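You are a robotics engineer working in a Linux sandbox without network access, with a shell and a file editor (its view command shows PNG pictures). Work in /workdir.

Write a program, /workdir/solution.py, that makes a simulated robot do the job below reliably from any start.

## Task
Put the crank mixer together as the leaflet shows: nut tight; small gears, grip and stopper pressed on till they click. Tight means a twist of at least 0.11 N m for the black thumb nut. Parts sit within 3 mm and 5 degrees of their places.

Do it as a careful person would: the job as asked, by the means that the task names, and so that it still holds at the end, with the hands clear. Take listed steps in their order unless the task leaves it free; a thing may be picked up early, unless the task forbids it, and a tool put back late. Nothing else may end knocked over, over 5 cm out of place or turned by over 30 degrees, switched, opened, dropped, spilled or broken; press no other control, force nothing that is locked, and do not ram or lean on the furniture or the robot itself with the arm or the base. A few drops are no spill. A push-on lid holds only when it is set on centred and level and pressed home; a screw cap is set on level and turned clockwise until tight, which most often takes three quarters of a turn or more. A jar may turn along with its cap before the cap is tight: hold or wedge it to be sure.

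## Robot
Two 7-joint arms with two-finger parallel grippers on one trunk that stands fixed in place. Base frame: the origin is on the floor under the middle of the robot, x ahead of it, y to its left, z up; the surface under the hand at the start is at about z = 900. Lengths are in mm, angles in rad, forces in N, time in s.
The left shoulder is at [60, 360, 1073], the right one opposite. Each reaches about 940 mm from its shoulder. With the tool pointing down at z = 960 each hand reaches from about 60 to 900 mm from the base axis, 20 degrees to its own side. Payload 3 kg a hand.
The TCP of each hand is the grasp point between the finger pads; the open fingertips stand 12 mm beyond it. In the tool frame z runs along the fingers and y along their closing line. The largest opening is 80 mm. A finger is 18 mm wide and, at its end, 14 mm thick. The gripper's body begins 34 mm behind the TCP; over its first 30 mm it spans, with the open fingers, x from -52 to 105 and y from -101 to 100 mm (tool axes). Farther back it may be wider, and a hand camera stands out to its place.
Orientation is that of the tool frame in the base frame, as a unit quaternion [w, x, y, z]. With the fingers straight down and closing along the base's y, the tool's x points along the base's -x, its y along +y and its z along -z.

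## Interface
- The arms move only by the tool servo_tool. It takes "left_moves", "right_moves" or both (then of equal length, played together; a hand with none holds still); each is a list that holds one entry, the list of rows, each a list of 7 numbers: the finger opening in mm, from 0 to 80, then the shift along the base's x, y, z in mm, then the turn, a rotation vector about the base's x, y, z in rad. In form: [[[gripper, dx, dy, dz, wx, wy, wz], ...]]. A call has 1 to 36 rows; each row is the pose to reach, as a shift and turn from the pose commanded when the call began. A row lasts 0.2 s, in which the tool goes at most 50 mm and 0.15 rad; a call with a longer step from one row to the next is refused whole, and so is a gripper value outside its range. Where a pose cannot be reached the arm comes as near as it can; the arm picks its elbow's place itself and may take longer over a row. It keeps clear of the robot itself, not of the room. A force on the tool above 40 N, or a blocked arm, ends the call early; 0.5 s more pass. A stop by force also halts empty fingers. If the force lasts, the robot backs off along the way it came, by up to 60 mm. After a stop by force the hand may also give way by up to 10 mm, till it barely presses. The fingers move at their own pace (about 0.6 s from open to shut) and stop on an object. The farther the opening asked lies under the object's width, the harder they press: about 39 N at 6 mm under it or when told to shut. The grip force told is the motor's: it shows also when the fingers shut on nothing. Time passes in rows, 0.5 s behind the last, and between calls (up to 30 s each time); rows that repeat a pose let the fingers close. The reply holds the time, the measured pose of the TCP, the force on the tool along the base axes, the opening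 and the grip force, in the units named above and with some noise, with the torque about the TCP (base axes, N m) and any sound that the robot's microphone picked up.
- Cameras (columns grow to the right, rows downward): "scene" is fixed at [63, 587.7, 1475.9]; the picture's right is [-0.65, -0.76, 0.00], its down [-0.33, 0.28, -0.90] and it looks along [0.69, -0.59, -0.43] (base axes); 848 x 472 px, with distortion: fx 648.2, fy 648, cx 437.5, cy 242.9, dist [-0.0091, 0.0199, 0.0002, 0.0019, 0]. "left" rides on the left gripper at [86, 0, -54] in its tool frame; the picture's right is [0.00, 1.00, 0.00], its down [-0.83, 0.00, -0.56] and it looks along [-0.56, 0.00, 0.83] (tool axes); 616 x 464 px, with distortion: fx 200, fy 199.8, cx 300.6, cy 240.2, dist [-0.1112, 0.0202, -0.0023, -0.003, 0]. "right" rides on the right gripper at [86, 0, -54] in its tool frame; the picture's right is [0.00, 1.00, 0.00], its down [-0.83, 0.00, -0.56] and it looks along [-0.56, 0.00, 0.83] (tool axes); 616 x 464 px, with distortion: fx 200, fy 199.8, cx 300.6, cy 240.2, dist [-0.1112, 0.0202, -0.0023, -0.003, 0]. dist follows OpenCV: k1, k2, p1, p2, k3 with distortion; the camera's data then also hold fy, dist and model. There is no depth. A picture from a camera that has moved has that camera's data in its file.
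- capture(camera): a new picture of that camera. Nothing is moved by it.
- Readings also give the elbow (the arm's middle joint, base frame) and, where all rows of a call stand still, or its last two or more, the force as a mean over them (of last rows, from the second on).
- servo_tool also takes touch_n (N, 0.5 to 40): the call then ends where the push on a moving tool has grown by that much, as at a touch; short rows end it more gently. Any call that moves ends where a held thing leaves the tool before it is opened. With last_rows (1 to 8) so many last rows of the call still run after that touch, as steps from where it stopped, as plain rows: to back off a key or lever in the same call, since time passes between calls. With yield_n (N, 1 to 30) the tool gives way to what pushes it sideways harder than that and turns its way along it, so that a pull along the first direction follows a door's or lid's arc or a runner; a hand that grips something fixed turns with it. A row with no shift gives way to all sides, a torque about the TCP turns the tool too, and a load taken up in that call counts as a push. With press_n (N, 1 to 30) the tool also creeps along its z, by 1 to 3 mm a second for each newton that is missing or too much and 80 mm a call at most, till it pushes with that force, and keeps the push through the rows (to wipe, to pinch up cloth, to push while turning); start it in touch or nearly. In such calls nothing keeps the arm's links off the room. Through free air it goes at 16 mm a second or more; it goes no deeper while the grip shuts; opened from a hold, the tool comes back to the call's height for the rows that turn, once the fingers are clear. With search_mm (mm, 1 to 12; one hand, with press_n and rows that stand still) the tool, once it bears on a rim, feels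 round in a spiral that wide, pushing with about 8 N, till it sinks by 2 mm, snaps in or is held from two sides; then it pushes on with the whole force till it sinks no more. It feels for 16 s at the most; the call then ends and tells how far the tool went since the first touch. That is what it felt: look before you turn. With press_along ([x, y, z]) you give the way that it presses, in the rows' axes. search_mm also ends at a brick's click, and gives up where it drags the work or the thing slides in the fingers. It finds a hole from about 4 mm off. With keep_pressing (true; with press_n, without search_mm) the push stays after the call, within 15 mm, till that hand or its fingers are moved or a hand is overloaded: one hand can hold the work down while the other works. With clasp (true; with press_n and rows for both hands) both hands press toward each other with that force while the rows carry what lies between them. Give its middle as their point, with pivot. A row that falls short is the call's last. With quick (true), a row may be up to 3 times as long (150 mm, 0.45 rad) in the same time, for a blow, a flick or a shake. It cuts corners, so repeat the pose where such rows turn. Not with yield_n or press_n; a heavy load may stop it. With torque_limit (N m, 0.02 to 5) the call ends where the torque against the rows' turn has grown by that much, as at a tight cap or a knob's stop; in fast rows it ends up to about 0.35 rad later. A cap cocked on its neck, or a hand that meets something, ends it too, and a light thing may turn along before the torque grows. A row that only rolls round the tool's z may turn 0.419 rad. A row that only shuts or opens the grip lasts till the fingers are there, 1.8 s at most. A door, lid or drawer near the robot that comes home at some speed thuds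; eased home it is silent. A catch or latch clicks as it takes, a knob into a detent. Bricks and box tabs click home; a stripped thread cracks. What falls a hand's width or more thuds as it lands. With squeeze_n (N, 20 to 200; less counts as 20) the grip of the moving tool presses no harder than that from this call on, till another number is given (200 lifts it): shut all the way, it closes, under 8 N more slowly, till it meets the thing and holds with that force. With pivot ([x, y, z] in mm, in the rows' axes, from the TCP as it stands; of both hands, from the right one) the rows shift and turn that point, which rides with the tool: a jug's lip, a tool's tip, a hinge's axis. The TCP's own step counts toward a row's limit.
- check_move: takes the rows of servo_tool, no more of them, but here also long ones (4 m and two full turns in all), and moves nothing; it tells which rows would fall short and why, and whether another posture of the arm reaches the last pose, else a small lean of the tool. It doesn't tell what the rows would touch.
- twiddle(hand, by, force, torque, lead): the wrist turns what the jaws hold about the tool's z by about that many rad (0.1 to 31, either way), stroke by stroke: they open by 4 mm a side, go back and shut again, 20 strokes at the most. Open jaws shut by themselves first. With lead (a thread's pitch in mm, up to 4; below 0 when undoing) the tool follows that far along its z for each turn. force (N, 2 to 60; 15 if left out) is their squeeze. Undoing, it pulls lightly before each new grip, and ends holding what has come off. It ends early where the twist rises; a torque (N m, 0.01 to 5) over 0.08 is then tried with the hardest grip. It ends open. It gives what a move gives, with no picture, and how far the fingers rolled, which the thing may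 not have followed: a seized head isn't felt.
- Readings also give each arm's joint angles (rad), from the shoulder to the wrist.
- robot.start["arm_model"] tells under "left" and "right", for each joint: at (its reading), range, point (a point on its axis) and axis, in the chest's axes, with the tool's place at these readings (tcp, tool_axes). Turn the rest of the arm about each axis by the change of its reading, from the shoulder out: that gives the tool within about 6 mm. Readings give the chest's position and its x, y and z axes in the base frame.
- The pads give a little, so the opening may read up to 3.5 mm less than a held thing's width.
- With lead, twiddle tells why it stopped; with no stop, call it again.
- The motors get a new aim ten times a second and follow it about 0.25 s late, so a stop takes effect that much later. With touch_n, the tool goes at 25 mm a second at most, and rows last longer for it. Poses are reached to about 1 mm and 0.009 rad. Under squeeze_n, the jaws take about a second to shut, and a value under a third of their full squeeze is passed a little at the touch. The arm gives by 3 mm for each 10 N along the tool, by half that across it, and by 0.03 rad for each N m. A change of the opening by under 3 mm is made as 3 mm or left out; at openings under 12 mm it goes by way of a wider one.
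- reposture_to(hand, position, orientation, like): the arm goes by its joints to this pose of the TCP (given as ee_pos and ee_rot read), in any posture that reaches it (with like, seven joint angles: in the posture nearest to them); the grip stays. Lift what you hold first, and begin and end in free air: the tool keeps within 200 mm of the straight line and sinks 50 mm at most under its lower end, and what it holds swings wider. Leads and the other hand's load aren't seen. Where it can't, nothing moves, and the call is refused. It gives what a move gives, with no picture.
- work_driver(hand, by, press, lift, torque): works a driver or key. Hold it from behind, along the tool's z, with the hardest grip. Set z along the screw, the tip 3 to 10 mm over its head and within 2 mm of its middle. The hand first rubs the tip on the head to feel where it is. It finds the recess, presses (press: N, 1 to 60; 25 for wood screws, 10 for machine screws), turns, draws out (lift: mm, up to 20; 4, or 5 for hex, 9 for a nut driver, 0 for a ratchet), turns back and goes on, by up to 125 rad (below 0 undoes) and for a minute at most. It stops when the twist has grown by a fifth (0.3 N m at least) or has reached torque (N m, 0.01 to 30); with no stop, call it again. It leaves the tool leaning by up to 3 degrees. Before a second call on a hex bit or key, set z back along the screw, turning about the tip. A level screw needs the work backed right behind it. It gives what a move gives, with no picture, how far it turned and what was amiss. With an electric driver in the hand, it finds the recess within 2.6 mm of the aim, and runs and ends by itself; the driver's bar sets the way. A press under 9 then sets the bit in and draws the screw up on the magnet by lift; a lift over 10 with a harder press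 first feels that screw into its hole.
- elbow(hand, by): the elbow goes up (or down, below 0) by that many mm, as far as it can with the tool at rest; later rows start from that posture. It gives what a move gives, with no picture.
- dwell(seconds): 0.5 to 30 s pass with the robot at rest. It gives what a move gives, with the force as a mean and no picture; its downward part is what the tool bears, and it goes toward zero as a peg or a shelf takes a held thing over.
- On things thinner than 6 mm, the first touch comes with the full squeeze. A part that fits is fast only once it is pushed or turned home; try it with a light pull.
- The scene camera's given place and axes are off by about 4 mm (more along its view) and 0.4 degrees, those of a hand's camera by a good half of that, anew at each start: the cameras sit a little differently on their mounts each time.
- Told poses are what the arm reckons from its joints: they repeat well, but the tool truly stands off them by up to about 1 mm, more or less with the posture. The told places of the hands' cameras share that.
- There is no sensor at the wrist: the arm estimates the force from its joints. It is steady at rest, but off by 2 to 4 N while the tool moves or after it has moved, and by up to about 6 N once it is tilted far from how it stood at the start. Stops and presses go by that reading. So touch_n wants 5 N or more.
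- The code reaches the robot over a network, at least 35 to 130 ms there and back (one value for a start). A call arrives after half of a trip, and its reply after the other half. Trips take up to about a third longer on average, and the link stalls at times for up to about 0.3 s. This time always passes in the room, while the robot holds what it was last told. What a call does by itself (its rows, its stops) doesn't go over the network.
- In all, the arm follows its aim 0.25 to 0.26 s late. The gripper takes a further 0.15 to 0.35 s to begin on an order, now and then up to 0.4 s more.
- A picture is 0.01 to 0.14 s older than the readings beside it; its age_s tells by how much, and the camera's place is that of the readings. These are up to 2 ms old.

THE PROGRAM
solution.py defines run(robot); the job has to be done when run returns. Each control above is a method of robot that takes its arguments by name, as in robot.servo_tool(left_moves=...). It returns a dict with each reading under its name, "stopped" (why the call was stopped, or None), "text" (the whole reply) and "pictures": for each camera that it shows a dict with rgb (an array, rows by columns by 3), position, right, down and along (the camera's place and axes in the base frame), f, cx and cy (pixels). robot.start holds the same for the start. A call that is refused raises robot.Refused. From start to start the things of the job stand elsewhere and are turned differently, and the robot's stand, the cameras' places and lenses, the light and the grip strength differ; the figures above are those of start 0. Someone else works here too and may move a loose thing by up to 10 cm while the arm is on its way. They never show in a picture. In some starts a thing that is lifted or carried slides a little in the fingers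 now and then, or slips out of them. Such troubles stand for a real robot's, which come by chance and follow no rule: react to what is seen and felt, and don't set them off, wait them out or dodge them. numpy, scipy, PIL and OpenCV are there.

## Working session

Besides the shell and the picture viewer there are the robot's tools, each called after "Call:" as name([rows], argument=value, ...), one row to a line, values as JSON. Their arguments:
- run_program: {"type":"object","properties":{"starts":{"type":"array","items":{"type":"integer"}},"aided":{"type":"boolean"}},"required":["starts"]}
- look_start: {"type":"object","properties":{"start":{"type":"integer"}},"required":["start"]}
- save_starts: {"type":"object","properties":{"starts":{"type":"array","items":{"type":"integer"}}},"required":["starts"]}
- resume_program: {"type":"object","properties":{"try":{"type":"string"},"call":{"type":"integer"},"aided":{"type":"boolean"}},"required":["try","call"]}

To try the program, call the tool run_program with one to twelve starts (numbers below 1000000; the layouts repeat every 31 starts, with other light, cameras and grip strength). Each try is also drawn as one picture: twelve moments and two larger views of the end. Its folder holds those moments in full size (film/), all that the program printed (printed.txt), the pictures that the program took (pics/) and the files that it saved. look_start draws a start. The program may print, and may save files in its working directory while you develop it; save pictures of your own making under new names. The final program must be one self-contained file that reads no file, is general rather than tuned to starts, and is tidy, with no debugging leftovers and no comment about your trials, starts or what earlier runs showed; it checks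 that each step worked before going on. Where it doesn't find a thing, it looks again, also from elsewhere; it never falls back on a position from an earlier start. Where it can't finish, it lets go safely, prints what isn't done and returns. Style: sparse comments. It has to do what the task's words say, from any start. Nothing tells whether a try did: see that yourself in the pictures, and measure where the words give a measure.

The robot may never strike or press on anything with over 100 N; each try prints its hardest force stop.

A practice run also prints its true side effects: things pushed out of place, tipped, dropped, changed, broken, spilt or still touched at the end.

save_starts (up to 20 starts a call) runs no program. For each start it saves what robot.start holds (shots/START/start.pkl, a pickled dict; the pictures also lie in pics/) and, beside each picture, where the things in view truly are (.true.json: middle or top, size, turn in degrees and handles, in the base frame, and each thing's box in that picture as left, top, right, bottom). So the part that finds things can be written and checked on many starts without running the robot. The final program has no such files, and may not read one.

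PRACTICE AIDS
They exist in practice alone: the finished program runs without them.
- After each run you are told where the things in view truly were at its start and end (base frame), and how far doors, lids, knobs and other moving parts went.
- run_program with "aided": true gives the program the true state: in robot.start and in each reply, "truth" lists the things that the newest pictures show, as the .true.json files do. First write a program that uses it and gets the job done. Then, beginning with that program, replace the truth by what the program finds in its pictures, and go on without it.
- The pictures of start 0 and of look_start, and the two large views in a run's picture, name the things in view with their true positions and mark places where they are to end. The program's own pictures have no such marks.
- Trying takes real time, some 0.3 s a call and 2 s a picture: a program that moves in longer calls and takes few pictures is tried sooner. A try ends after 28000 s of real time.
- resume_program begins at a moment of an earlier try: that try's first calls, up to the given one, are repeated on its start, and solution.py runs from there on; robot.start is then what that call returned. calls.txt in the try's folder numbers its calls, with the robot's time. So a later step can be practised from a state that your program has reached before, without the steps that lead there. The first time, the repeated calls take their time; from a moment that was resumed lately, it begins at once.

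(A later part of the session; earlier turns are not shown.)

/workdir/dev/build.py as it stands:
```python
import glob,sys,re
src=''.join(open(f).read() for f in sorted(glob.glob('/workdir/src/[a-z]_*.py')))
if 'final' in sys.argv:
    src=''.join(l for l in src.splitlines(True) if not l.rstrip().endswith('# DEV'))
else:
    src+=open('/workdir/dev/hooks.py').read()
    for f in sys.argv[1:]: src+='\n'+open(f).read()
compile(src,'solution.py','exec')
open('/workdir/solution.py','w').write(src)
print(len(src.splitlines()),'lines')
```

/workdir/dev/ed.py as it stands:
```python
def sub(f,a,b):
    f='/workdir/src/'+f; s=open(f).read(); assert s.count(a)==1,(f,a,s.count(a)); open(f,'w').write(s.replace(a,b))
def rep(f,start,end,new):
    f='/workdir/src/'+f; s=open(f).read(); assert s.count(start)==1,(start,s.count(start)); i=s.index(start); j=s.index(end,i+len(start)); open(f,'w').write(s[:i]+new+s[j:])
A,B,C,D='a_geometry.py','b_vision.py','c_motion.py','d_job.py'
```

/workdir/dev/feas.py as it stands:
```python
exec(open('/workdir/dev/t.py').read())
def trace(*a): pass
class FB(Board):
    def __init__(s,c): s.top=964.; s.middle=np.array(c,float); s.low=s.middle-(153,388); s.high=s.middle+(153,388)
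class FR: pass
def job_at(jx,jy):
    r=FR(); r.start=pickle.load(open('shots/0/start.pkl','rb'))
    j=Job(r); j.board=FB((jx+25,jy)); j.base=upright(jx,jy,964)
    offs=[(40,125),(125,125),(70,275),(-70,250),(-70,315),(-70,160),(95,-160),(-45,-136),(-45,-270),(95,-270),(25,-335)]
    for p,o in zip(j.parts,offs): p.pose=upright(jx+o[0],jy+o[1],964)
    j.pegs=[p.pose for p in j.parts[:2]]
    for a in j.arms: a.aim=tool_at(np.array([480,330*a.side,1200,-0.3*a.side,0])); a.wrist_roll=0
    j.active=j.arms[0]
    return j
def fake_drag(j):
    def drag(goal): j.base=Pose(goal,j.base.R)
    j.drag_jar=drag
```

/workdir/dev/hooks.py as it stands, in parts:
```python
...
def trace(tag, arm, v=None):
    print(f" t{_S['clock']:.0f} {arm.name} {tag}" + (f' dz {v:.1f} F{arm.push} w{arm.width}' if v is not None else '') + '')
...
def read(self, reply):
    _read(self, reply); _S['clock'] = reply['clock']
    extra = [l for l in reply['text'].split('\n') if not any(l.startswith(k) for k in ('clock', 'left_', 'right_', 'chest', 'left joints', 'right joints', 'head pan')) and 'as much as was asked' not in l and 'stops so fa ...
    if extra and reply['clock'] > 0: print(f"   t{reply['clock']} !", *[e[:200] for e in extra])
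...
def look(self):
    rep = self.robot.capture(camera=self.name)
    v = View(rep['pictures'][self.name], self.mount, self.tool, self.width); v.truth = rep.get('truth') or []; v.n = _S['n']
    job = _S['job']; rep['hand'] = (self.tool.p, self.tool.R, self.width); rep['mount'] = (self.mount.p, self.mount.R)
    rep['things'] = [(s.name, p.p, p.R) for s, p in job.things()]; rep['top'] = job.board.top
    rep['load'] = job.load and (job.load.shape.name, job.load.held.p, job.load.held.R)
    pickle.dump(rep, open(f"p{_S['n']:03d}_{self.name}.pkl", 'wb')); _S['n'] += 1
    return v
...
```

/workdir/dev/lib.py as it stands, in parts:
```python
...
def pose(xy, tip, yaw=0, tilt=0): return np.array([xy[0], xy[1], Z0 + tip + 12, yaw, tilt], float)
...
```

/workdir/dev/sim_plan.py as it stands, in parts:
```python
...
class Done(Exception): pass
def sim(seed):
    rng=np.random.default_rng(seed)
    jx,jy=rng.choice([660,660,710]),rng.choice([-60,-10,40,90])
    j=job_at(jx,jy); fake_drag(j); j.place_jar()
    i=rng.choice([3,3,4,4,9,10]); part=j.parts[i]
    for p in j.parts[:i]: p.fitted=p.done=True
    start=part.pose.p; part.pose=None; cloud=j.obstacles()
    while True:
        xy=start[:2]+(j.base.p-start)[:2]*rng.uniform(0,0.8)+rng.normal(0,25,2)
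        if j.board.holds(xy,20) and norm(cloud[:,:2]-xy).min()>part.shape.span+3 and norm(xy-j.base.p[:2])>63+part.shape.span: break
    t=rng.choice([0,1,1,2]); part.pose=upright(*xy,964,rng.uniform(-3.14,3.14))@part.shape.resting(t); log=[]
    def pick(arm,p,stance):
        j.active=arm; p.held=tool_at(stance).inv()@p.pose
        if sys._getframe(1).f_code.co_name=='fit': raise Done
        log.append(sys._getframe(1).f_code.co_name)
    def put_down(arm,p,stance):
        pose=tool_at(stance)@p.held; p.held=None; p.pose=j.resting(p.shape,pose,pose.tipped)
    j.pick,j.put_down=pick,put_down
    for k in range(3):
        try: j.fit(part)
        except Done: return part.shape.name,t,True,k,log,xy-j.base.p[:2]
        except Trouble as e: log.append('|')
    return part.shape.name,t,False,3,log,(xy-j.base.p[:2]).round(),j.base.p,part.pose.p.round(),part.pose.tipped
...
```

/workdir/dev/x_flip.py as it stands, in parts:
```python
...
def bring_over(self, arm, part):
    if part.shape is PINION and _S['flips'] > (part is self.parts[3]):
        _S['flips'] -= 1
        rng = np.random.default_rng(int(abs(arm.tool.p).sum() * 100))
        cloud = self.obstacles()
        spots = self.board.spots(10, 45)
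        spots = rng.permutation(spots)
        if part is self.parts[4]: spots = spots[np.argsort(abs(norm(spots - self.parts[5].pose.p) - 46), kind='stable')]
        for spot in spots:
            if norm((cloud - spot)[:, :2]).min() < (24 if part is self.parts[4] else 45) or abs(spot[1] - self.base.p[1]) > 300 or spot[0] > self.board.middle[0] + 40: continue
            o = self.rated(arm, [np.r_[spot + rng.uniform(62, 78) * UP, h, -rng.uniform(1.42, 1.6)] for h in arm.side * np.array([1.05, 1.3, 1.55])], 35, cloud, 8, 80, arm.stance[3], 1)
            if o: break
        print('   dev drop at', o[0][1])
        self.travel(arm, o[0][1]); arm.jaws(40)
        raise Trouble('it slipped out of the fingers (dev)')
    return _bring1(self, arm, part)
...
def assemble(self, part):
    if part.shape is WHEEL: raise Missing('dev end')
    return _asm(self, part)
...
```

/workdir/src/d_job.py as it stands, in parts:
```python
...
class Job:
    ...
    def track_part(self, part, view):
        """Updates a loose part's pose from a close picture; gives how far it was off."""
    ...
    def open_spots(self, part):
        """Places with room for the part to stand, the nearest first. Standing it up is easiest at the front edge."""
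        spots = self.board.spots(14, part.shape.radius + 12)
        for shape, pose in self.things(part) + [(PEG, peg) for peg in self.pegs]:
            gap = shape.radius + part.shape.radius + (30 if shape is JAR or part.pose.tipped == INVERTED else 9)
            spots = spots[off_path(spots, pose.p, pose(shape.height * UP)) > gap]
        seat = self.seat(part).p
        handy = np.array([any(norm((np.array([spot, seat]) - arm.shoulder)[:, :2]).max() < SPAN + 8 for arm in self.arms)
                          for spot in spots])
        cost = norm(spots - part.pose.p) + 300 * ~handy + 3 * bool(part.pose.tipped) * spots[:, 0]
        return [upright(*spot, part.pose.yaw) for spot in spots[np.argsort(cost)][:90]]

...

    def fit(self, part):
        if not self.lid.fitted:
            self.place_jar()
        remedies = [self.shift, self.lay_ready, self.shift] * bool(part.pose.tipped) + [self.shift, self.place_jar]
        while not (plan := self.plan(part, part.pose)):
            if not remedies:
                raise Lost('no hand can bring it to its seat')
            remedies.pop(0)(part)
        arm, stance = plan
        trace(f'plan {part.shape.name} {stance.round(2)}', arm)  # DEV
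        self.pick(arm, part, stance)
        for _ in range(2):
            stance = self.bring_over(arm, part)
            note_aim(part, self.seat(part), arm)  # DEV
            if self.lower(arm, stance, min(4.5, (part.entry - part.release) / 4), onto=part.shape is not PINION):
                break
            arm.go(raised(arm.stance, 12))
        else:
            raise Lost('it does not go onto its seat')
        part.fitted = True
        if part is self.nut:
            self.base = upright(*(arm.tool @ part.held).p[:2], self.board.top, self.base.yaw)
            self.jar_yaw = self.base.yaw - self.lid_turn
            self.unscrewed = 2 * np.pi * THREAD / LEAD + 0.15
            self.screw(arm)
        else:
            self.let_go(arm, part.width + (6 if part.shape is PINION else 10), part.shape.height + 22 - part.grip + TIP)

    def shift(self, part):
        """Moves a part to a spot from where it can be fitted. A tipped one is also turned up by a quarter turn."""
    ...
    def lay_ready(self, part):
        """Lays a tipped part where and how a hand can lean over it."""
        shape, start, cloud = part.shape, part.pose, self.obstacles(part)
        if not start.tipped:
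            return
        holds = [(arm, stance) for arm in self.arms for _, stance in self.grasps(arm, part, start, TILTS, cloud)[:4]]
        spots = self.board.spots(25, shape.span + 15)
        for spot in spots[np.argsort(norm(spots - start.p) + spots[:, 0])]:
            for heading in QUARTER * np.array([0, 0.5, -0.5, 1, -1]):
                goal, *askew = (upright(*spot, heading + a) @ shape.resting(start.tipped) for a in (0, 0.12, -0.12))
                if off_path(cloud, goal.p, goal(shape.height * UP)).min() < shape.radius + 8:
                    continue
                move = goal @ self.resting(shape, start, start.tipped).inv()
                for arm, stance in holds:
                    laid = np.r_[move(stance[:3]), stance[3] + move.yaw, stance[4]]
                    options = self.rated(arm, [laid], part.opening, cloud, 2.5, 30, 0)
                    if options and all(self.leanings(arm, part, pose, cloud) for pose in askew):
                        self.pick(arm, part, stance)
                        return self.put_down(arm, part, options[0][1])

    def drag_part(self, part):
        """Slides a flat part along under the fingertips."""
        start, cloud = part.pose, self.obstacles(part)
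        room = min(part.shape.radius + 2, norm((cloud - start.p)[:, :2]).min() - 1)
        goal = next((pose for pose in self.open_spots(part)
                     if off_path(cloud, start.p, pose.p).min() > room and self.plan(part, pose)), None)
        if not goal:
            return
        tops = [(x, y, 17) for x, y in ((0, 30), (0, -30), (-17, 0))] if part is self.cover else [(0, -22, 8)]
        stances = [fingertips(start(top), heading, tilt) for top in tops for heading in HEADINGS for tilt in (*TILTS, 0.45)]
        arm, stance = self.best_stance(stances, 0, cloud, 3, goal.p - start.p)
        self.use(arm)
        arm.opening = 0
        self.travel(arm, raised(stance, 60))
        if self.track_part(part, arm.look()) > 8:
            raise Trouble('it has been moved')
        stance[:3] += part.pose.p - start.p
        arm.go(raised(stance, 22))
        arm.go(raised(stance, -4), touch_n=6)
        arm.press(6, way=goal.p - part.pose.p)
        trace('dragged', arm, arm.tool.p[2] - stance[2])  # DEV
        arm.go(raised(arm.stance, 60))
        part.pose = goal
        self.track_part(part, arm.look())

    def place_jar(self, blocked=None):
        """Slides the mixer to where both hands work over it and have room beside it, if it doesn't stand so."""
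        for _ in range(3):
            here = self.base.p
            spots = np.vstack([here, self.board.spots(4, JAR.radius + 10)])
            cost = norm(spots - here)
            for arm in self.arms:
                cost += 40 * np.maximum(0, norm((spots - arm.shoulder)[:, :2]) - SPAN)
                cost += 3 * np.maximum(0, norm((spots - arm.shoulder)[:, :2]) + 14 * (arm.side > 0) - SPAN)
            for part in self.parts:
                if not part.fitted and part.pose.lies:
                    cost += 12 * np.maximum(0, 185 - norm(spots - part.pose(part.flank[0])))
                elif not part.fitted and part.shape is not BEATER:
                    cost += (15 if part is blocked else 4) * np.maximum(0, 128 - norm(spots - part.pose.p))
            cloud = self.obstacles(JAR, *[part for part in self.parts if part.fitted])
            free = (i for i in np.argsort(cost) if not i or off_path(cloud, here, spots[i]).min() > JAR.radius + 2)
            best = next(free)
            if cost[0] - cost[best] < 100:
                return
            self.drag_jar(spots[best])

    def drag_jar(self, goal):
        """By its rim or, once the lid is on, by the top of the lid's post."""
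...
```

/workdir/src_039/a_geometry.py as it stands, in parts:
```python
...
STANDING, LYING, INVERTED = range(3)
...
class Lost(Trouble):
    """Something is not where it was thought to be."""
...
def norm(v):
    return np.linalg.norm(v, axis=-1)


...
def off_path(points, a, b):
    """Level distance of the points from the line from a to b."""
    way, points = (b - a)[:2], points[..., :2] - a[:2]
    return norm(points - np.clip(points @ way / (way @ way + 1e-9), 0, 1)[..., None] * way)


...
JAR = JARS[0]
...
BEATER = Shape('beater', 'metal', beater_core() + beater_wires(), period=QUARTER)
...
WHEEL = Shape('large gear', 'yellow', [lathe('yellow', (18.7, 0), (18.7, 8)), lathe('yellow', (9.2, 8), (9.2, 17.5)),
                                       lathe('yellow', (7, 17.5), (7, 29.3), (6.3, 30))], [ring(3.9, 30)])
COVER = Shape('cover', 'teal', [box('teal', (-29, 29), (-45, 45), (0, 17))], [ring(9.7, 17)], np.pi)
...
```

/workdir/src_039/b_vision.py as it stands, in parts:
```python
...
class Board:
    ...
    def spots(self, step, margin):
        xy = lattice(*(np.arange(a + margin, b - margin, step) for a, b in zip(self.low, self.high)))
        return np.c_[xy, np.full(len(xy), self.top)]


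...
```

```bash
cd /workdir; rm -rf src_045; cp -r src src_045; for s in 183 185 189 190 191 193; do echo == $s; grep -B3 -A7 "slipped out of the fingers$\|has been moved" runs/045_start$s/log.txt | grep -v "check jar\|aim off\|^--" | cut -c1-135 | head -24; done; grep -h twist runs/045_start*/log.txt | awk '{printf "%s ", $4}'; echo; grep -c snap runs/045_start*/log.txt | tr '\n' ' '
```

```text
== 183
   #22 part small gear L0.88 q0.49 at [589.8 289.5 965. ] yaw 0.0
   #23 part small gear L0.85 q0.47 at [589.8 289.9 965. ] yaw 0.0
   t155.9 ! heard: thud stopped in row 13 (left hand): the held thing left the tool; the commanded pose is now the measured one
small gear: it slipped out of the fingers
stock top 965.0 bias 0.8 missing [] cpu 26: 
 t171 right plan small gear [616.49 173.09 980.    -0.79   0.  ]
   #29 part small gear L0.84 q0.51 at [615.9 174.9 965. ] yaw 0.0
   #30 part small gear L0.84 q0.53 at [616.1 175.1 965. ] yaw 0.0
   #32 hold q0.38 steady q0.33  at [ 658.9   13.7 1125.5] yaw 8.2
   #32 track lid L0.99 q0.66 at [ 658.8   41.5 1050. ] yaw -0.1
   #35 part small gear L0.81 q0.43 at [589.7 354.6 965. ] yaw -0.0
   #36 part small gear L0.86 q0.45 at [589.8 355.  965. ] yaw -0.0
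   t247.0 ! stopped in row 6 (left hand): the held thing left the tool; the commanded pose is now the measured one
small gear: it slipped out of the fingers
stock top 965.0 bias 0.8 missing [] cpu 26: 
 t261 left plan small gear [598.15 346.11 980.    -0.63   0.  ]
   #42 part small gear L0.87 q0.43 at [593.8 349.6 974.5] yaw -45.9
small gear: it has been moved
   #43 part small gear L0.83 q0.47 at [594.  348.7 974.5] yaw -44.8
   #44 part small gear L0.85 q0.46 at [594.  348.9 974.5] yaw -44.4
   #46 hold q0.34 steady q0.48  at [546.3 348.9 994.9] yaw -6.6
 t314 left lower dz 3.0 F1.7 w15.3
 t316 left plan small gear [546.05 349.96 980.    -0.63   0.  ]
 t319 left wandered [-0.1  -0.48  0.07  2.22  0.02  1.4  -0.35]
== 185
   #16 part lid L0.93 q0.69 at [730.1 315.8 964.4] yaw 0.1
   #17 part lid L0.80 q0.68 at [730.1 315.5 964.4] yaw -0.0
   t139.4 ! stopped in row 6 (left hand): the held thing left the tool; the commanded pose is now the measured one
lid: it slipped out of the fingers
stock top 964.4 bias 0.1 missing [] cpu 27: 
 t156 left plan lid [ 731.16  314.83 1004.4    -1.31    0.  ]
   #23 part lid L0.80 q0.71 at [733.3 315.6 964.4] yaw 0.5
   #24 part lid L0.81 q0.69 at [733.2 315.5 964.4] yaw 0.2
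   #26 hold q0.62 steady q0.52  at [ 659.9   39.9 1094.2] yaw -0.1
   #27 hold q0.62 steady q0.53  at [ 659.3   39.2 1077.8] yaw -0.3
   #29 part small gear L0.88 q0.49 at [589.4 290.2 964.4] yaw -0.0
   #30 part small gear L0.85 q0.49 at [589.8 290.  964.4] yaw -0.0
   t225.0 ! heard: thud stopped in row 13 (left hand): the held thing left the tool; the commanded pose is now the measured one
small gear: it slipped out of the fingers
stock top 964.4 bias 0.1 missing [] cpu 27: 
 t240 right plan small gear [615.53 174.21 979.4   -0.79   0.  ]
   #36 part small gear L0.82 q0.48 at [617.  173.8 964.4] yaw 0.0
   #37 part small gear L0.77 q0.48 at [616.5 173.9 964.4] yaw -0.0
   #39 hold q0.43 steady q0.33  at [ 658.6   11.7 1123.6] yaw 9.1
   #39 track lid L0.99 q0.63 at [ 659.3   39.2 1049.4] yaw 0.5
== 189
   #18 part lid L0.96 q0.69 at [729.7 365.3 963.5] yaw -0.2
   #19 part lid L0.96 q0.69 at [729.6 365.4 963.5] yaw -0.2
   t152.2 ! stopped in row 9 (left hand): the held thing left the tool; the commanded pose is now the measured one
lid: it slipped out of the fingers
stock top 963.5 bias -0.2 missing [] cpu 26: 
 t169 left plan lid [ 723.44  357.65 1003.5    -1.31    0.  ]
   #25 part lid L0.96 q0.71 at [724.5 359.4 963.5] yaw 0.2
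   #26 part lid L0.96 q0.71 at [724.5 358.7 963.5] yaw 0.2
   #28 hold q0.63 steady q0.55  at [ 649.8   81.  1093.2] yaw 0.2
   #29 hold q0.63 steady q0.55  at [ 649.4   80.3 1077.9] yaw 0.2
== 190
   #28 part small gear L0.83 q0.51 at [590.6 354.3 964.6] yaw 0.0
   #29 part small gear L0.86 q0.49 at [610.8 299.2 964.6] yaw 0.0
small gear: it has been moved
 t174 left plan small gear [610.79 299.2  979.6   -2.52   0.  ]
   #30 part small gear L0.87 q0.49 at [610.1 299.1 964.6] yaw 0.0
   #31 part small gear L0.89 q0.51 at [610.8 298.8 964.6] yaw 0.0
   #33 hold q0.40 steady q0.37  at [ 660.    65.6 1124.7] yaw 0.1
   #33 track lid L0.91 q0.57 at [ 659.7   39.3 1049.6] yaw -0.8
   #34 hold q0.40 steady q0.34  at [ 660.9   66.5 1078.8] yaw 0.2
== 191
   #22 part small gear L0.85 q0.45 at [589.1 240.2 963.6] yaw -0.0
   #23 part small gear L0.87 q0.48 at [589.1 240.6 963.6] yaw -0.0
   t157.5 ! heard: thud stopped in row 13 (left hand): the held thing left the tool; the commanded pose is now the measured one
small gear: it slipped out of the fingers
stock top 963.6 bias -0.4 missing [] cpu 24: 
 t172 right plan small gear [620.5  114.8  978.6   -1.05   0.  ]
   #29 part small gear L0.85 q0.52 at [621.4 114.8 963.6] yaw -0.0
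   #30 part small gear L0.86 q0.48 at [621.2 114.5 963.6] yaw -0.0
   #32 hold q0.40 steady q0.34  at [ 658.   -37.2 1123.1] yaw 22.8
   #32 track lid L0.99 q0.65 at [ 659.1  -10.2 1048.6] yaw -0.5
== 193
   #68 part stopper L0.88 q0.68 at [ 684.4 -395.3  964.8] yaw -0.0
   #69 part stopper L0.92 q0.63 at [ 684.9 -395.3  964.8] yaw -0.0
   t500.1 ! heard: thud stopped in row 16 (right hand): the held thing left the tool; the commanded pose is now the measured one
stopper: it slipped out of the fingers
stock top 964.8 bias 0.2 missing [] cpu 27: 
 t518 right plan stopper [ 644.32 -204.79  987.8     1.83    0.  ]
   #75 part stopper L0.87 q0.64 at [ 644.1 -206.1  964.8] yaw 0.0
   #76 part stopper L0.90 q0.64 at [ 644.7 -205.6  964.8] yaw 0.0
   #78 hold q0.49 steady q0.46  at [ 615.8  -56.2 1140.6] yaw 59.8
   #78 track lid L0.95 q0.71 at [ 660.8  -61.  1049.8] yaw -4.2
0.495 0.314 0.356 0.335 0.396 0.347 0.281 0.258 0.272 0.319 0.151 0.325 
runs/045_start183/log.txt:4 runs/045_start184/log.txt:4 runs/045_start185/log.txt:4 runs/045_start186/log.txt:4 runs/045_start187/log.txt:4 runs/045_start188/log.txt:4 runs/045_start189/log.txt:4 runs/045_start190/log.txt:4 runs/045_start191/log.txt:4 runs/045_start192/log.txt:4 runs/045_start193/log.txt:4 runs/045_start194/log.txt:4 
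```

```bash
cd /workdir; python3 - <<'E'
s=open('dev/sim_plan.py').read()
s=s.replace("i=rng.choice([3,3,4,4,9,10])","i=rng.choice([3,4])").replace("""        xy=start[:2]+(j.base.p-start)[:2]*rng.uniform(0,0.8)+rng.normal(0,25,2)
""","""        a=rng.uniform(-2.2,0.6); xy=j.parts[5].pose.p[:2]+rng.uniform(30,48)*np.array([np.cos(a),np.sin(a)])
""").replace("part.shape.span+3 and","part.shape.span+1 and").replace("t=rng.choice([0,1,1,2])","t=rng.choice([0,1,1,1,2])")
open('dev/sim_near.py','w').write(s)
E
(python3 dev/sim_near.py 0 20) > /tmp/s1.txt 2>&1 & (python3 dev/sim_near.py 20 40) > /tmp/s2.txt 2>&1; wait; cat /tmp/s1.txt /tmp/s2.txt | cut -c1-200
```

```text
0 small gear 1 False 3 ['|', '|', '|'] [-74. 165.] [699.   9. 964.] [628. 168. 974.] 1
[(('small gear', 0, True), 1), (('small gear', 1, False), 1), (('small gear', 1, True), 10), (('small gear', 2, True), 8)]
21 small gear 1 False 3 ['|', '|', '|'] [-40. 176.] [661.  67. 964.] [616. 239. 974.] 1
23 small gear 1 False 3 ['|', '|', '|'] [-104.  152.] [685.  17. 964.] [578. 164. 974.] 1
32 small gear 1 False 3 ['|', '|', '|'] [ -0. 142.] [655. -75. 964.] [652.  61. 974.] 1
39 small gear 1 False 3 ['|', '|', '|'] [-64. 173.] [695.  -7. 964.] [626. 162. 974.] 1
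[(('small gear', 0, True), 3), (('small gear', 1, False), 4), (('small gear', 1, True), 11), (('small gear', 2, True), 2)]
```

```bash
cd /workdir; cat > /tmp/e3.py <<'E'
exec(open('/workdir/dev/ed.py').read())
sub(D,"""        remedies = [self.shift, self.lay_ready, self.shift] * bool(part.pose.tipped) + [self.shift, self.place_jar]
""","""        remedies = [self.shift, self.lay_ready, self.shift, self.make_room, self.lay_ready] * bool(part.pose.tipped)
        remedies += [self.shift, self.place_jar]
""")
sub(D,"""            gap = shape.radius + part.shape.radius + (30 if shape is JAR or part.pose.tipped == INVERTED else 9)
""","""            roomy = shape is JAR or pose.tipped or part.pose.tipped == INVERTED
            gap = shape.radius + part.shape.radius + (30 if roomy else 9)
""")
sub(D,"""    def drag_part(self, part):
""","""    def make_room(self, part):
        \"\"\"Moves aside the loose parts that stand too close to a tipped one.\"\"\"
        for other in self.parts:
            if other is not part and not other.fitted and part.pose.tipped:
                if norm((other.pose.p - part.pose.p)[:2]) < other.shape.radius + 35:
                    self.shift(other)

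    def drag_part(self, part):
""")
E
python3 /tmp/e3.py; (python3 dev/sim_near.py 0 20) > /tmp/s1.txt 2>&1 & (python3 dev/sim_near.py 20 40) > /tmp/s2.txt 2>&1; wait; cat /tmp/s1.txt /tmp/s2.txt | cut -c1-200
```

```text
[(('small gear', 0, True), 1), (('small gear', 1, True), 11), (('small gear', 2, True), 8)]
[(('small gear', 0, True), 3), (('small gear', 1, True), 15), (('small gear', 2, True), 2)]
```

```bash
cd /workdir; cat > /tmp/e4.py <<'E'
exec(open('/workdir/dev/ed.py').read())
rep(D,"""        for other in self.parts:
            if other is not part and not other.fitted and part.pose.tipped:""","""    def drag_part(""","""        for other in self.parts:
            loose = other is not part and not other.fitted and other.shape is not BEATER
            if loose and part.pose.tipped and norm((other.pose.p - part.pose(part.flank[0]))[:2]) < other.shape.radius + 35:
                self.shift(other)

""")
E
python3 /tmp/e4.py; python3 - <<'E'
s=open('/workdir/dev/x_flip.py').read()
s=s.replace("if part is self.parts[4]: spots","if True: spots").replace("- 46)","- 38)").replace("(24 if part is self.parts[4] else 45)","16").replace("if part.shape is WHEEL: raise","if part.shape is COVER: raise").replace("rng.uniform(62, 78)","rng.uniform(68, 84)")
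s+='''
_grasps = Job.grasps
def grasps(self, arm, part, pose, tilts, cloud):
    if pose.tipped and norm((self.parts[5].pose.p - pose(part.flank[0]))[:2]) < 52: return []
    return _grasps(self, arm, part, pose, tilts, cloud)
Job.grasps = grasps
'''
open('/workdir/dev/x_near.py','w').write(s)
E
python3 dev/build.py dev/x_near.py; awk 'length>125{print FILENAME": "FNR": "length}' src/*.py
```

```text
1794 lines
src/d_job.py: 835: 167
```

Call:
run_program(starts=[183,191,186,189], aided=true)

```text
start 183: the program ran to its end; ended at 651 s after 190 calls; force stops 0; side effects: none; picture: runs/046_start183/film.png
truly, at the start (base frame, mm): mixer jar middle [660.0, 40.0, 1010.0], turned -90.0 degrees; wire beater middle [785.0, 165.0, 1013.0], turned -90.0 degrees; wire beater middle [700.0, 165.0, 1013.0], turned -90.0 degrees; geared lid middle [730.0, 315.0, 991.0], turned -90.0 degrees; large yellow gear middle [590.0, 200.0, 979.0], turned -90.0 degrees; gear cover middle [755.0, -120.0, 973.0], turned -90.0 degrees; white crank middle [615.0, -119.0, 976.0], turned -90.0 degrees; small red gear middle [590.0, 355.0, 970.0], turned -90.0 degrees; small red gear middle [590.0, 290.0, 970.0], turned -90.0 degrees; black thumb nut middle [615.0, -230.0, 972.0], turned -90.0 degrees; red crank grip middle [755.0, -230.0, 980.0], turned -90.0 degrees; teal stopper middle [685.0, -295.0, 974.0], turned -90.0 degrees; kitchen scale tare button middle [664.0, 465.0, 919.0], slid to -0.0 (shut 0.0, open 2.0); pastry board middle [685.0, 40.0, 942.0], turned -90.0 degrees
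truly, at the end (base frame, mm): mixer jar middle [660.0, 40.0, 1010.0], turned -90.0 degrees; wire beater middle [660.0, 67.0, 1022.0], turned -90.0 degrees; wire beater middle [660.0, 13.0, 1022.0], turned -91.0 degrees; geared lid middle [660.0, 41.0, 1076.0], turned -90.0 degrees; large yellow gear middle [590.0, 200.0, 979.0], turned -90.0 degrees; gear cover middle [755.0, -120.0, 973.0], turned -90.0 degrees; white crank middle [615.0, -119.0, 976.0], turned -90.0 degrees; small red gear middle [590.0, 355.0, 970.0], turned -90.0 degrees; small red gear middle [669.0, 109.0, 972.0], turned 133.0 degrees; black thumb nut middle [615.0, -230.0, 972.0], turned -90.0 degrees; red crank grip middle [755.0, -230.0, 980.0], turned -90.0 degrees; teal stopper middle [685.0, -295.0, 974.0], turned -90.0 degrees; kitchen scale middle [750.0, 520.0, 909.0], turned -90.0 degrees; silicone spatula middle [590.0, 720.0, 906.0], turned -90.0 degrees
truly, parts that move: kitchen scale tare button slides from 0 (shut) to 2 (open) mm: -0 at the start, -0 to -0 on the way, -0 at the end; dial turns from 0 (shut) to 355 (open) degrees: 0 at the start, 0 to 0 on the way, 0 at the end
small gear: it slipped out of the fingers (dev)
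small gear: no hand can bring it to its seat
small gear: no hand can bring it to its seat
small gear: no hand can bring it to its seat
small gear: no hand can bring it to its seat
small gear: no hand can bring it to its seat
small gear: no hand can bring it to its seat
small gear: no hand can bring it to its seat
small gear: no hand can bring it to its seat
small gear: no hand can bring it to its seat
small gear: no hand can bring it to its seat
small gear: no hand can bring it to its seat
Stopped: gave up on the small gear. Not fitted: small gear, small gear, large gear, cover, crank, nut, grip, stopper

start 191: the program ran to its end; ended at 661 s after 317 calls; force stops 0; side effects: none; picture: runs/046_start191/film.png
truly, at the start (base frame, mm): mixer jar middle [660.0, -10.0, 1010.0], turned -90.0 degrees; wire beater middle [785.0, 115.0, 1013.0], turned -90.0 degrees; wire beater middle [700.0, 115.0, 1013.0], turned -90.0 degrees; geared lid middle [730.0, 265.0, 991.0], turned -90.0 degrees; large yellow gear middle [590.0, 150.0, 979.0], turned -90.0 degrees; gear cover middle [755.0, -170.0, 973.0], turned -90.0 degrees; white crank middle [615.0, -169.0, 976.0], turned -90.0 degrees; small red gear middle [590.0, 305.0, 970.0], turned -90.0 degrees; small red gear middle [590.0, 240.0, 970.0], turned -90.0 degrees; black thumb nut middle [615.0, -280.0, 972.0], turned -90.0 degrees; red crank grip middle [755.0, -280.0, 980.0], turned -90.0 degrees; teal stopper middle [685.0, -345.0, 974.0], turned -90.0 degrees; pastry board middle [685.0, -10.0, 942.0], turned -90.0 degrees
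truly, at the end (base frame, mm): mixer jar middle [654.0, -71.0, 1010.0], turned -87.0 degrees; wire beater middle [652.0, -44.0, 1023.0], turned -87.0 degrees; wire beater middle [655.0, -98.0, 1023.0], turned -88.0 degrees; geared lid middle [653.0, -72.0, 1076.0], turned -87.0 degrees; large yellow gear middle [653.0, -72.0, 1076.0], turned -94.0 degrees; gear cover middle [755.0, -170.0, 973.0], turned -90.0 degrees; white crank middle [615.0, -169.0, 976.0], turned -90.0 degrees; small red gear middle [652.0, -44.0, 1068.0], turned 19.0 degrees; small red gear middle [655.0, -98.0, 1068.0], turned -17.0 degrees; black thumb nut middle [615.0, -280.0, 972.0], turned -90.0 degrees; red crank grip middle [755.0, -280.0, 980.0], turned -90.0 degrees; teal stopper middle [685.0, -345.0, 974.0], turned -90.0 degrees; silicone spatula middle [590.0, 670.0, 906.0], turned -90.0 degrees; kitchen scale middle [750.0, 470.0, 909.0], turned -90.0 degrees
truly, parts that move: kitchen scale tare button slides from 0 (shut) to 2 (open) mm: -0 at the start, -0 to -0 on the way, -0 at the end; dial turns from 0 (shut) to 355 (open) degrees: 0 at the start, 0 to 0 on the way, 0 at the end
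lid: it slipped out of the fingers
small gear: it slipped out of the fingers (dev)
small gear: it has been moved
small gear: it slipped out of the fingers (dev)
small gear: it has been moved
small gear: no hand can bring it to its seat
small gear: it has been moved
Stopped: dev end. Not fitted: cover, crank, nut, grip, stopper

start 186: the program ran to its end; ended at 783 s after 386 calls; force stops 0; side effects: none; picture: runs/046_start186/film.png
truly, at the start (base frame, mm): mixer jar middle [710.0, -10.0, 1010.0], turned -90.0 degrees; wire beater middle [835.0, 115.0, 1013.0], turned -90.0 degrees; wire beater middle [750.0, 115.0, 1013.0], turned -90.0 degrees; geared lid middle [780.0, 265.0, 991.0], turned -90.0 degrees; large yellow gear middle [640.0, 150.0, 979.0], turned -90.0 degrees; gear cover middle [805.0, -170.0, 973.0], turned -90.0 degrees; white crank middle [665.0, -169.0, 976.0], turned -90.0 degrees; small red gear middle [640.0, 305.0, 970.0], turned -90.0 degrees; small red gear middle [640.0, 240.0, 970.0], turned -90.0 degrees; black thumb nut middle [665.0, -280.0, 972.0], turned -90.0 degrees; red crank grip middle [805.0, -280.0, 980.0], turned -90.0 degrees; teal stopper middle [735.0, -345.0, 974.0], turned -90.0 degrees; kitchen scale tare button middle [714.0, 415.0, 919.0], slid to -0.0 (shut 0.0, open 2.0); pastry board middle [735.0, -10.0, 942.0], turned -90.0 degrees
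truly, at the end (base frame, mm): mixer jar middle [677.0, -35.0, 1010.0], turned -90.0 degrees; wire beater middle [677.0, -9.0, 1023.0], turned -180.0 degrees; wire beater middle [677.0, -63.0, 1023.0], turned -90.0 degrees; geared lid middle [677.0, -37.0, 1076.0], turned -90.0 degrees; large yellow gear middle [676.0, -37.0, 1076.0], turned 11.0 degrees; gear cover middle [805.0, -170.0, 973.0], turned -90.0 degrees; white crank middle [665.0, -169.0, 976.0], turned -90.0 degrees; small red gear middle [677.0, -9.0, 1068.0], turned 163.0 degrees; small red gear middle [677.0, -63.0, 1068.0], turned -66.0 degrees; black thumb nut middle [665.0, -280.0, 972.0], turned -90.0 degrees; red crank grip middle [805.0, -280.0, 980.0], turned -90.0 degrees; teal stopper middle [735.0, -345.0, 974.0], turned -90.0 degrees; silicone spatula middle [640.0, 670.0, 906.0], turned -90.0 degrees
truly, parts that move: kitchen scale tare button slides from 0 (shut) to 2 (open) mm: -0 at the start, -0 to -0 on the way, -0 at the end; dial turns from 0 (shut) to 355 (open) degrees: 0 at the start, 0 to 0 on the way, 0 at the end
small gear: it slipped out of the fingers (dev)
small gear: no hand can bring it to its seat
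small gear: it has been moved
small gear: it slipped out of the fingers (dev)
small gear: it has been moved
small gear: no hand can bring it to its seat
small gear: it has been moved
small gear: it has been moved
Stopped: dev end. Not fitted: cover, crank, nut, grip, stopper

start 189: the program ran to its end; ended at 558 s after 259 calls; force stops 0; side effects: none; picture: runs/046_start189/film.png
truly, at the start (base frame, mm): mixer jar middle [660.0, 90.0, 1010.0], turned -90.0 degrees; wire beater middle [785.0, 215.0, 1013.0], turned -90.0 degrees; wire beater middle [700.0, 215.0, 1013.0], turned -90.0 degrees; geared lid middle [730.0, 365.0, 991.0], turned -90.0 degrees; large yellow gear middle [590.0, 250.0, 979.0], turned -90.0 degrees; gear cover middle [755.0, -70.0, 973.0], turned -90.0 degrees; white crank middle [615.0, -69.0, 976.0], turned -90.0 degrees; small red gear middle [590.0, 405.0, 970.0], turned -90.0 degrees; small red gear middle [590.0, 340.0, 970.0], turned -90.0 degrees; black thumb nut middle [615.0, -180.0, 972.0], turned -90.0 degrees; red crank grip middle [755.0, -180.0, 980.0], turned -90.0 degrees; teal stopper middle [685.0, -245.0, 974.0], turned -90.0 degrees; kitchen scale tare button middle [664.0, 515.0, 919.0], slid to -0.0 (shut 0.0, open 2.0); pastry board middle [685.0, 90.0, 942.0], turned -90.0 degrees
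truly, at the end (base frame, mm): mixer jar middle [649.0, 81.0, 1010.0], turned -90.0 degrees; wire beater middle [649.0, 108.0, 1023.0], turned -90.0 degrees; wire beater middle [649.0, 54.0, 1023.0], turned -90.0 degrees; geared lid middle [649.0, 80.0, 1076.0], turned -90.0 degrees; large yellow gear middle [649.0, 80.0, 1076.0], turned -84.0 degrees; gear cover middle [755.0, -70.0, 973.0], turned -90.0 degrees; white crank middle [615.0, -69.0, 976.0], turned -90.0 degrees; small red gear middle [649.0, 53.0, 1068.0], turned -86.0 degrees; small red gear middle [649.0, 107.0, 1068.0], turned 179.0 degrees; black thumb nut middle [615.0, -180.0, 972.0], turned -90.0 degrees; red crank grip middle [755.0, -180.0, 980.0], turned -90.0 degrees; teal stopper middle [685.0, -245.0, 974.0], turned -90.0 degrees; pastry board middle [685.0, 90.0, 942.0], turned -90.0 degrees; kitchen scale middle [750.0, 570.0, 909.0], turned -90.0 degrees
truly, parts that move: kitchen scale tare button slides from 0 (shut) to 2 (open) mm: -0 at the start, -0 to -0 on the way, -0 at the end; dial turns from 0 (shut) to 355 (open) degrees: 0 at the start, 0 to 0 on the way, 0 at the end
small gear: it slipped out of the fingers (dev)
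small gear: it has been moved
small gear: no hand can bring it to its seat
small gear: it slipped out of the fingers (dev)
Stopped: dev end. Not fitted: cover, crank, nut, grip, stopper
```

```bash
cd /workdir; for s in 183 191 186 189; do echo == $s; awk '/dev drop/{f=1} f' runs/046_start$s/log.txt | grep -v "check jar\|aim off\|hold q\|wandered\|raised\|top dz\|press 20\|snap\|fitted\|^stock" | awk '!/track lid/ || !t++' | sed 's/small gear/P/; s/large gear/W/; s/L0\.[0-9]* q0\.[0-9]* //' | cut -c1-100 | head -$([ $s = 183 ] && echo 6 || echo 44) | paste -sd'|' | tr -s ' '; done
```

```text
== 183
 dev drop at [ 589. 161. 1034.46 1.05 -1.45]|P: it slipped out of the fingers (dev)| odd {('small red gear', (669.0, 109.0, 972.0), 90)}|P: no hand can bring it to its seat| odd {('small red gear', (669.0, 109.0, 972.0), 90)}|P: no hand can bring it to its seat
== 191
 dev drop at [ 569. 183. 1037.24 1.05 -1.6 ]|P: it slipped out of the fingers (dev)| odd {('small red gear', (564.0, 175.0, 973.0), 90)}| t239 right plan P [563.11 175.02 978.6 -0.61 0. ]| #36 part P err [-0. -0.2 0.2] tilt 90 TIPPED1 57 (-30.0)|P: it has been moved| #37 part W err [-2.4 0.1 -0.4]| #38 part W err [-1.8 0.1 -0.4]| t293 left lower dz -0.0 F-0.2 w12.9| #41 part P err [-0.7 0.3 0.1] tilt 90 TIPPED1 60 (-30.0)| #42 part P err [-1.9 -0. 0.1] tilt 90 TIPPED1 60 (-30.0)| t313 left lower dz 0.1 F0.5 w12.8| #45 part P err [-2.4 0. 0.1] tilt 90 TIPPED1 45 (-46.0)| #46 part P err [-0.4 0.9 0.1] tilt 90 TIPPED1 45 (-46.0)| #47 part P err [-0.5 0.6 0.1] tilt 90 TIPPED1 45 (-46.0)| t338 left lower dz 4.3 F0.4 w15.5| t340 left plan P [547.1 175.43 978.6 -0.61 0. ]| #50 part P err [-1.1 0. -0.4]| #51 part P err [-1. -0.2 -0.4]| #53 track lid err [-1.9 0.2 -0.4] yaw -0.3| t367 left lower dz 0.7 F-0.1 w15.4| t379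 left plan P [589.12 305.51 978.6 -2.47 0. ]| #56 part P err [ 0.2 -0.7 -0.4]| #57 part P err [-0.5 -0.7 -0.4]| dev drop at [ 639. 103. 1037.89 1.05 -1.57]|P: it slipped out of the fingers (dev)| odd {('small red gear', (635.0, 95.0, 973.0), 90)}| #63 part P err [-1.4 -0.4 0.1] tilt 90 TIPPED1 60 (151.0)|P: it has been moved| #64 part W err [-1.9 -0.3 -0.4]| #65 part W err [-2. -0.8 -0.4]| t474 left lower dz -0.0 F0.3 w12.9|P: no hand can bring it to its seat| odd {('small red gear', (635.0, 95.0, 973.0), 90)}| t508 right plan P [635.18 93.34 978.6 -0.79 0. ]| #74 part P err [-0.2 -0.6 0.2] tilt 90 TIPPED1 59 (151.0)|P: it has been moved| #75 part P err [-0.2 0.7 0.1] tilt 90 TIPPED1 61 (151.0)| #76 part P err [-1.2 0.4 0.1] tilt 90 TIPPED1 61 (151.0)| t570 left lower dz -0.4 F-0.2 w15.6| #79 part P err [-1. 0.3 0.1] tilt 90 TIPPED1 -45 (45.0)| #80 part P err [-0.5 0.4 0.1] tilt 90 TIPPED1 -45 (45.0)| #81 part P err [-0.7 0.7 0.1] tilt 90 TIPPED1 -46 (45.0)| t592 left lower dz 3.8 F0.5 w15.6
== 186
 dev drop at [ 617. 119. 1043.72 1.05 -1.46]|P: it slipped out of the fingers (dev)| odd {('small red gear', (617.0, 117.0, 970.0), 180)}| #31 part W err [-0.9 -0.3 0.5]| #32 part W err [-0.6 0.1 0.5]| t245 left lower dz -0.0 F1.4 w13.0| #35 part P err [ 0.2 -0.5 1. ] tilt 180 TIPPED2 170 (-162.0)| #36 part P err [-0.4 0.2 1. ] tilt 180 TIPPED2 -50 (-162.0)| t271 left lower dz -0.4 F-1.1 w15.8| #39 part P err [-0.9 0.7 1. ] tilt 180 TIPPED2 143 (65.0)| #40 part P err [-0.4 0.3 1. ] tilt 180 TIPPED2 -12 (65.0)| #41 part P err [0.5 0.7 1. ] tilt 180 TIPPED2 -21 (65.0)| t298 left lower dz -1.6 F3.2 w15.8| #44 part P err [-7. -0.2 1. ] tilt 90 TIPPED1 -29 (-117.0)| #45 track lid err [-0.9 -0.1 0.5] yaw -0.1|P: no hand can bring it to its seat| odd {('small red gear', (604.0, 128.0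, 973.0), 90)}| t336 right plan P [601.5 127.08 979.5 0.62 0. ]| #51 part P err [-0. 0.3 1. ] tilt 90 TIPPED1 -29 (-117.0)|P: it has been moved| #52 part P err [-1.2 -0. 1.1] tilt 90 TIPPED1 -25 (-117.0)| #53 part P err [-1.6 -0.2 1. ] tilt 90 TIPPED1 -27 (-117.0)| t392 left lower dz -0.5 F0.4 w13.0| #56 part P err [-0.9 -0.2 1. ] tilt 90 TIPPED1 -94 (180.0)| #57 part P err [-0.4 0.4 1. ] tilt 90 TIPPED1 -91 (180.0)| #58 part P err [-0.4 0.3 1. ] tilt 90 TIPPED1 -91 (180.0)| t417 left lower dz 3.3 F5.5 w15.8| t420 right plan P [593.54 158.08 979.5 0.62 0. ]| #61 part P err [0.3 0.6 0.5]| #62 part P err [0. 0.4 0.5]| t445 right lower dz 0.1 F2.7 w15.5| t457 left plan P [640.04 303.52 979.5 -0.65 0. ]| #67 part P err [-0. -0.4 0.5]| #68 part P err [-0.3 -0.3 0.5]| dev drop at [ 647. 129. 1036.64 1.05 -1.51]|P: it slipped out of the fingers (dev)| odd {('small red gear', (650.0, 133.0, 970.0), 180)}| t497 right plan P [649.29 132.06 979.5 1.05 0. ]| #74 part P err [1.5 0.9 1. ] tilt 180| #75 part P err [-0.6 0.6 1. ] tilt 180 TIPPED2 135 (-68.0)|P: it has been moved| #76 part W err [-0.7 -0.4 0.5]| #77 part W err [-1.1 -0.4 0.5]| t558 left lower dz -0.0 F2.0 w13.0
== 189
 dev drop at [ 613. 279. 1032. 1.05 -1.48]|P: it slipped out of the fingers (dev)| odd {('small red gear', (618.0, 287.0, 970.0), 180)}| t206 left plan P [617.28 286.34 978.5 0.63 0. ]| #31 part P err [-1.5 0. 0. ] tilt 180 TIPPED2 47 (-66.0)|P: it has been moved| #32 part W err [-0.8 -0.4 -0.5]| #33 part W err [-0.8 -0.1 -0.5]| t262 left lower dz 0.1 F-0.3 w13.1| #36 part P err [-1.3 -0.3 -0. ] tilt 180 TIPPED2 50 (-66.0)| #37 part P err [-1.2 -0.2 0. ] tilt 180 TIPPED2 86 (-66.0)| t282 left lower dz -0.4 F-1.6 w16.0| #40 part P err [-1.1 0.4 0. ] tilt 180 TIPPED2 -159 (-115.0)| #41 part P err [ 0. -0.1 -0.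 ] tilt 180 TIPPED2 59 (-115.0)| #42 part P err [ 0.1 -0.4 -0. ] tilt 180 TIPPED2 97 (-115.0)| t313 left lower dz -1.1 F0.0 w16.0| #45 part P err [-9.2 0. 1. ] tilt 90 TIPPED1 179 (87.0)|P: no hand can bring it to its seat| odd {('small red gear', (560.0, 304.0, 972.0), 90)}| t330 left plan P [589.02 404.67 978.5 -0.64 0. ]| #50 part P err [-0.6 -0.2 -0.5]| #51 part P err [-0.4 -0.2 -0.5]| #53 track lid err [-1. -0.3 -0.5] yaw -0.1| t384 left lower dz -0.2 F-1.5 w15.6| #56 part P err [-0.8 0. 1. ] tilt 90 TIPPED1 -3 (87.0)| #57 part P err [-0.9 -0.1 1. ] tilt 90 TIPPED1 -2 (87.0)| t422 left lower dz 3.7 F-0.9 w15.6| t424 left plan P [549.63 299.17 978.5 -0.64 0. ]| #60 part P err [-0.2 -0.7 -0.5]| #61 part P err [-0.1 -0.4 -0.5]| dev drop at [ 603. 259. 1043.99 1.3 -1.47]|P: it slipped out of the fingers (dev)| t461 left plan P [613.2 298.49 978.5 -0.64 0. ]| #67 part P err [-0.6 0.6 -0.5]| #68 part P err [-0.5 0.4 -0.5]| t516 left lower dz 0.1 F-0.4 w15.8| t528 left plan W [572.74 239.52 994. -1.83 0. ]| #73 part W err [-1.2 -0.5 -0.5]| #74 part W err [-1.4 -0.4 -0.5]| t551 left lower dz -0.1 F-2.3 w12.9
```

```bash
cd /workdir; cat > /tmp/e5.py <<'E'
exec(open('/workdir/dev/ed.py').read())
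rep(D,"""    def fit(self, part):
""","""        trace(f'plan""","""    def clear_way(self, part):
        \"\"\"Rearranges things till the part can be fitted, and gives the plan. Each remedy says whether it did anything.\"\"\"
        for _ in range(8):
            plan = self.plan(part, part.pose)
            if plan:
                return plan
            if not any(remedy(part) for remedy in (self.shift, self.lay_ready, self.make_room, self.place_jar)):
                break
        raise Lost('no hand can bring it to its seat')

    def fit(self, part):
        if not self.lid.fitted:
            self.place_jar()
        arm, stance = self.clear_way(part)
""")
sub(D,"""                    self.pick(arm, part, stance)
                    return self.put_down(arm, part, goal)
""","""                    self.pick(arm, part, stance)
                    self.put_down(arm, part, goal)
                    return True
        return False
""")
sub(D,"""        if not start.tipped:
            return
""","""        if not start.tipped:
            return False
""")
sub(D,"""                        return self.put_down(arm, part, options[0][1])
""","""                        self.put_down(arm, part, options[0][1])
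                        return True
        return False
""")
rep(D,'''        """Moves aside the loose parts''',"""    def drag_part(""",'''        """Moves aside a loose part that stands too close to a tipped one."""
        loose = [other for other in self.parts if other is not part and not other.fitted and other.shape is not BEATER]
        return part.pose.tipped and any(self.shift(other) for other in loose if
                                        norm((other.pose.p - part.pose(part.flank[0]))[:2]) < other.shape.radius + 35)

''')
sub(D,"""        if not goal:
            return
""","""        if not goal:
            return False
""")
sub(D,"""        part.pose = goal
        self.track_part(part, arm.look())
""","""        part.pose = goal
        self.track_part(part, arm.look())
        return True
""")
sub(D,"""        for _ in range(3):
            here = self.base.p
""","""        for drags in range(3):
            here = self.base.p
""")
sub(D,"""            free = (i for i in np.argsort(cost) if not i or off_path(cloud, here, spots[i]).min() > JAR.radius + 2)
            best = next(free)
            if cost[0] - cost[best] < 100:
                return
            self.drag_jar(spots[best])
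""","""            room = np.minimum(JAR.radius + 2, norm((cloud - here)[:, :2]) - 0.5)
            best = next(i for i in np.argsort(cost) if (off_path(cloud, here, spots[i]) > room).all())
            if cost[0] - cost[best] < 100:
                return drags > 0
            self.drag_jar(spots[best])
        return True
""")
E
python3 /tmp/e5.py; python3 - <<'E'
s=open('/workdir/dev/sim_near.py').read()
s=s.replace("a=rng.uniform(-2.2,0.6); xy=j.parts[5].pose.p[:2]+rng.uniform(30,48)*np.array([np.cos(a),np.sin(a)])","a=rng.uniform(0.3,2.8)*(1 if i<6 else -1); xy=j.base.p[:2]+rng.uniform(69,95)*np.array([np.cos(a),np.sin(a)])").replace("rng.choice([3,4])","rng.choice([3,4,9,10])").replace("part.shape.span+1 and","part.shape.span-4 and").replace(">63+part.shape.span",">59+part.shape.span")
open('/workdir/dev/sim_jar.py','w').write(s)
E
(python3 dev/sim_near.py 20 40; python3 dev/sim_plan.py 0 30) > /tmp/s1.txt 2>&1 & (python3 dev/sim_jar.py 0 40) > /tmp/s2.txt 2>&1; wait; cat /tmp/s1.txt /tmp/s2.txt | cut -c1-260
```

```text
[(('small gear', 0, True), 3), (('small gear', 1, True), 15), (('small gear', 2, True), 2)]
13 grip 2 False 3 ['|', '|', '|'] [ 82. -61.] [655.  75. 964.] [737.  14. 996.] 2
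[(('grip', 1, True), 3), (('grip', 2, False), 1), (('grip', 2, True), 3), (('small gear', 0, True), 5), (('small gear', 1, True), 10), (('small gear', 2, True), 4), (('stopper', 0, True), 1), (('stopper', 1, True), 2), (('stopper', 2, True), 1)]
0 grip 1 False 3 ['|', '|', '|'] [ -36. -111.] [655.  77. 964.] [606. -44. 975.] 1
4 stopper 1 False 3 ['|', '|', '|'] [-19. -76.] [655.  75. 964.] [639. -11. 974.] 1
7 grip 2 False 3 ['shift', '|', '|', '|'] [  74. -124.] [655.  77. 964.] [617. -56. 975.] 1
10 small gear 1 False 3 ['|', '|', '|'] [-80.  95.] [683.  31. 964.] [596. 125. 974.] 1
13 stopper 2 False 3 ['|', '|', '|'] [-52. -55.] [655.  75. 964.] [603.  20. 985.] 2
15 grip 2 False 3 ['lay_ready', 'shift', '|', '|', '|'] [ -11. -111.] [655.  77. 964.] [617. -56. 975.] 1
36 small gear 1 False 3 ['|', '|', '|'] [-106.  -12.] [701.  -3. 964.] [592. -21. 974.] 1
[(('grip', 0, True), 1), (('grip', 1, False), 1), (('grip', 1, True), 5), (('grip', 2, False), 2), (('small gear', 0, True), 2), (('small gear', 1, False), 2), (('small gear', 1, True), 10), (('small gear', 2, True), 5), (('stopper', 0, True), 1), (('stopper',
```

```bash
cd /workdir; cat dev/x_topple.py; echo; cat dev/x_drag.py | head -30
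```

```text
def topple(self, part, spot=None, heading=None, height=6):
    cloud = self.obstacles()
    for tilts in ((-0.7,), (-0.5,), (-0.3,), TILTS):
        opts = [(c, arm, s) for arm in self.arms for c, s in self.grasps(arm, part, part.pose, tilts, cloud)]
        if opts: break
    _, arm, stance = min(opts, key=lambda o: o[0])
    self.pick(arm, part, stance)
    goal = stance.copy(); goal[4] = 0.3; goal[2] += height
    if spot is not None: goal[:2] = self.base.p[:2] + spot
    if heading is not None: goal[3] = heading
    self.travel(arm, raised(goal, 30)); arm.go(goal)
    self.let_go(arm, 70, 60)
    self.robot.dwell(seconds=2)
    v = arm.look()
    print('toppled', part.shape.name, [{k: t[k] for k in ('centre', 'yaw', 'tilt', 'foot_top_z')} for t in v.truth if _NAMES.get(t['name']) is part.shape])

def carry_out(self):
    self.prepare()
    for part in self.parts:
        if part is self.cover:
            cloud = self.obstacles(JAR, *[p for p in self.parts if p.fitted])
            print('TEST drag jar from', self.base.p, np.degrees(self.base.yaw))
            self.persist('t', 2, self.drag_jar, self.base.p + (-25, 15, 0), cloud)
            print('TEST to', self.base.p, np.degrees(self.base.yaw))
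        if part.across:
            spots = self.open_spots
            start = part.pose
            self.open_spots = lambda p: (q for q in spots(p) if norm(q.p - start.p) > 40)
            print('TEST drag from', part.pose.p)
            self.persist('t', 2, self.drag_part, part)
            print('TEST to', part.pose.p, np.degrees(part.pose.yaw), self.active.stance)
            del self.open_spots
        self.persist(part.shape.name, 8, self.assemble, part)
        if part in (self.nut, self.parts[-1]):
            self.persist('alignment', 3, self.square_up)
Job.carry_out = carry_out
```

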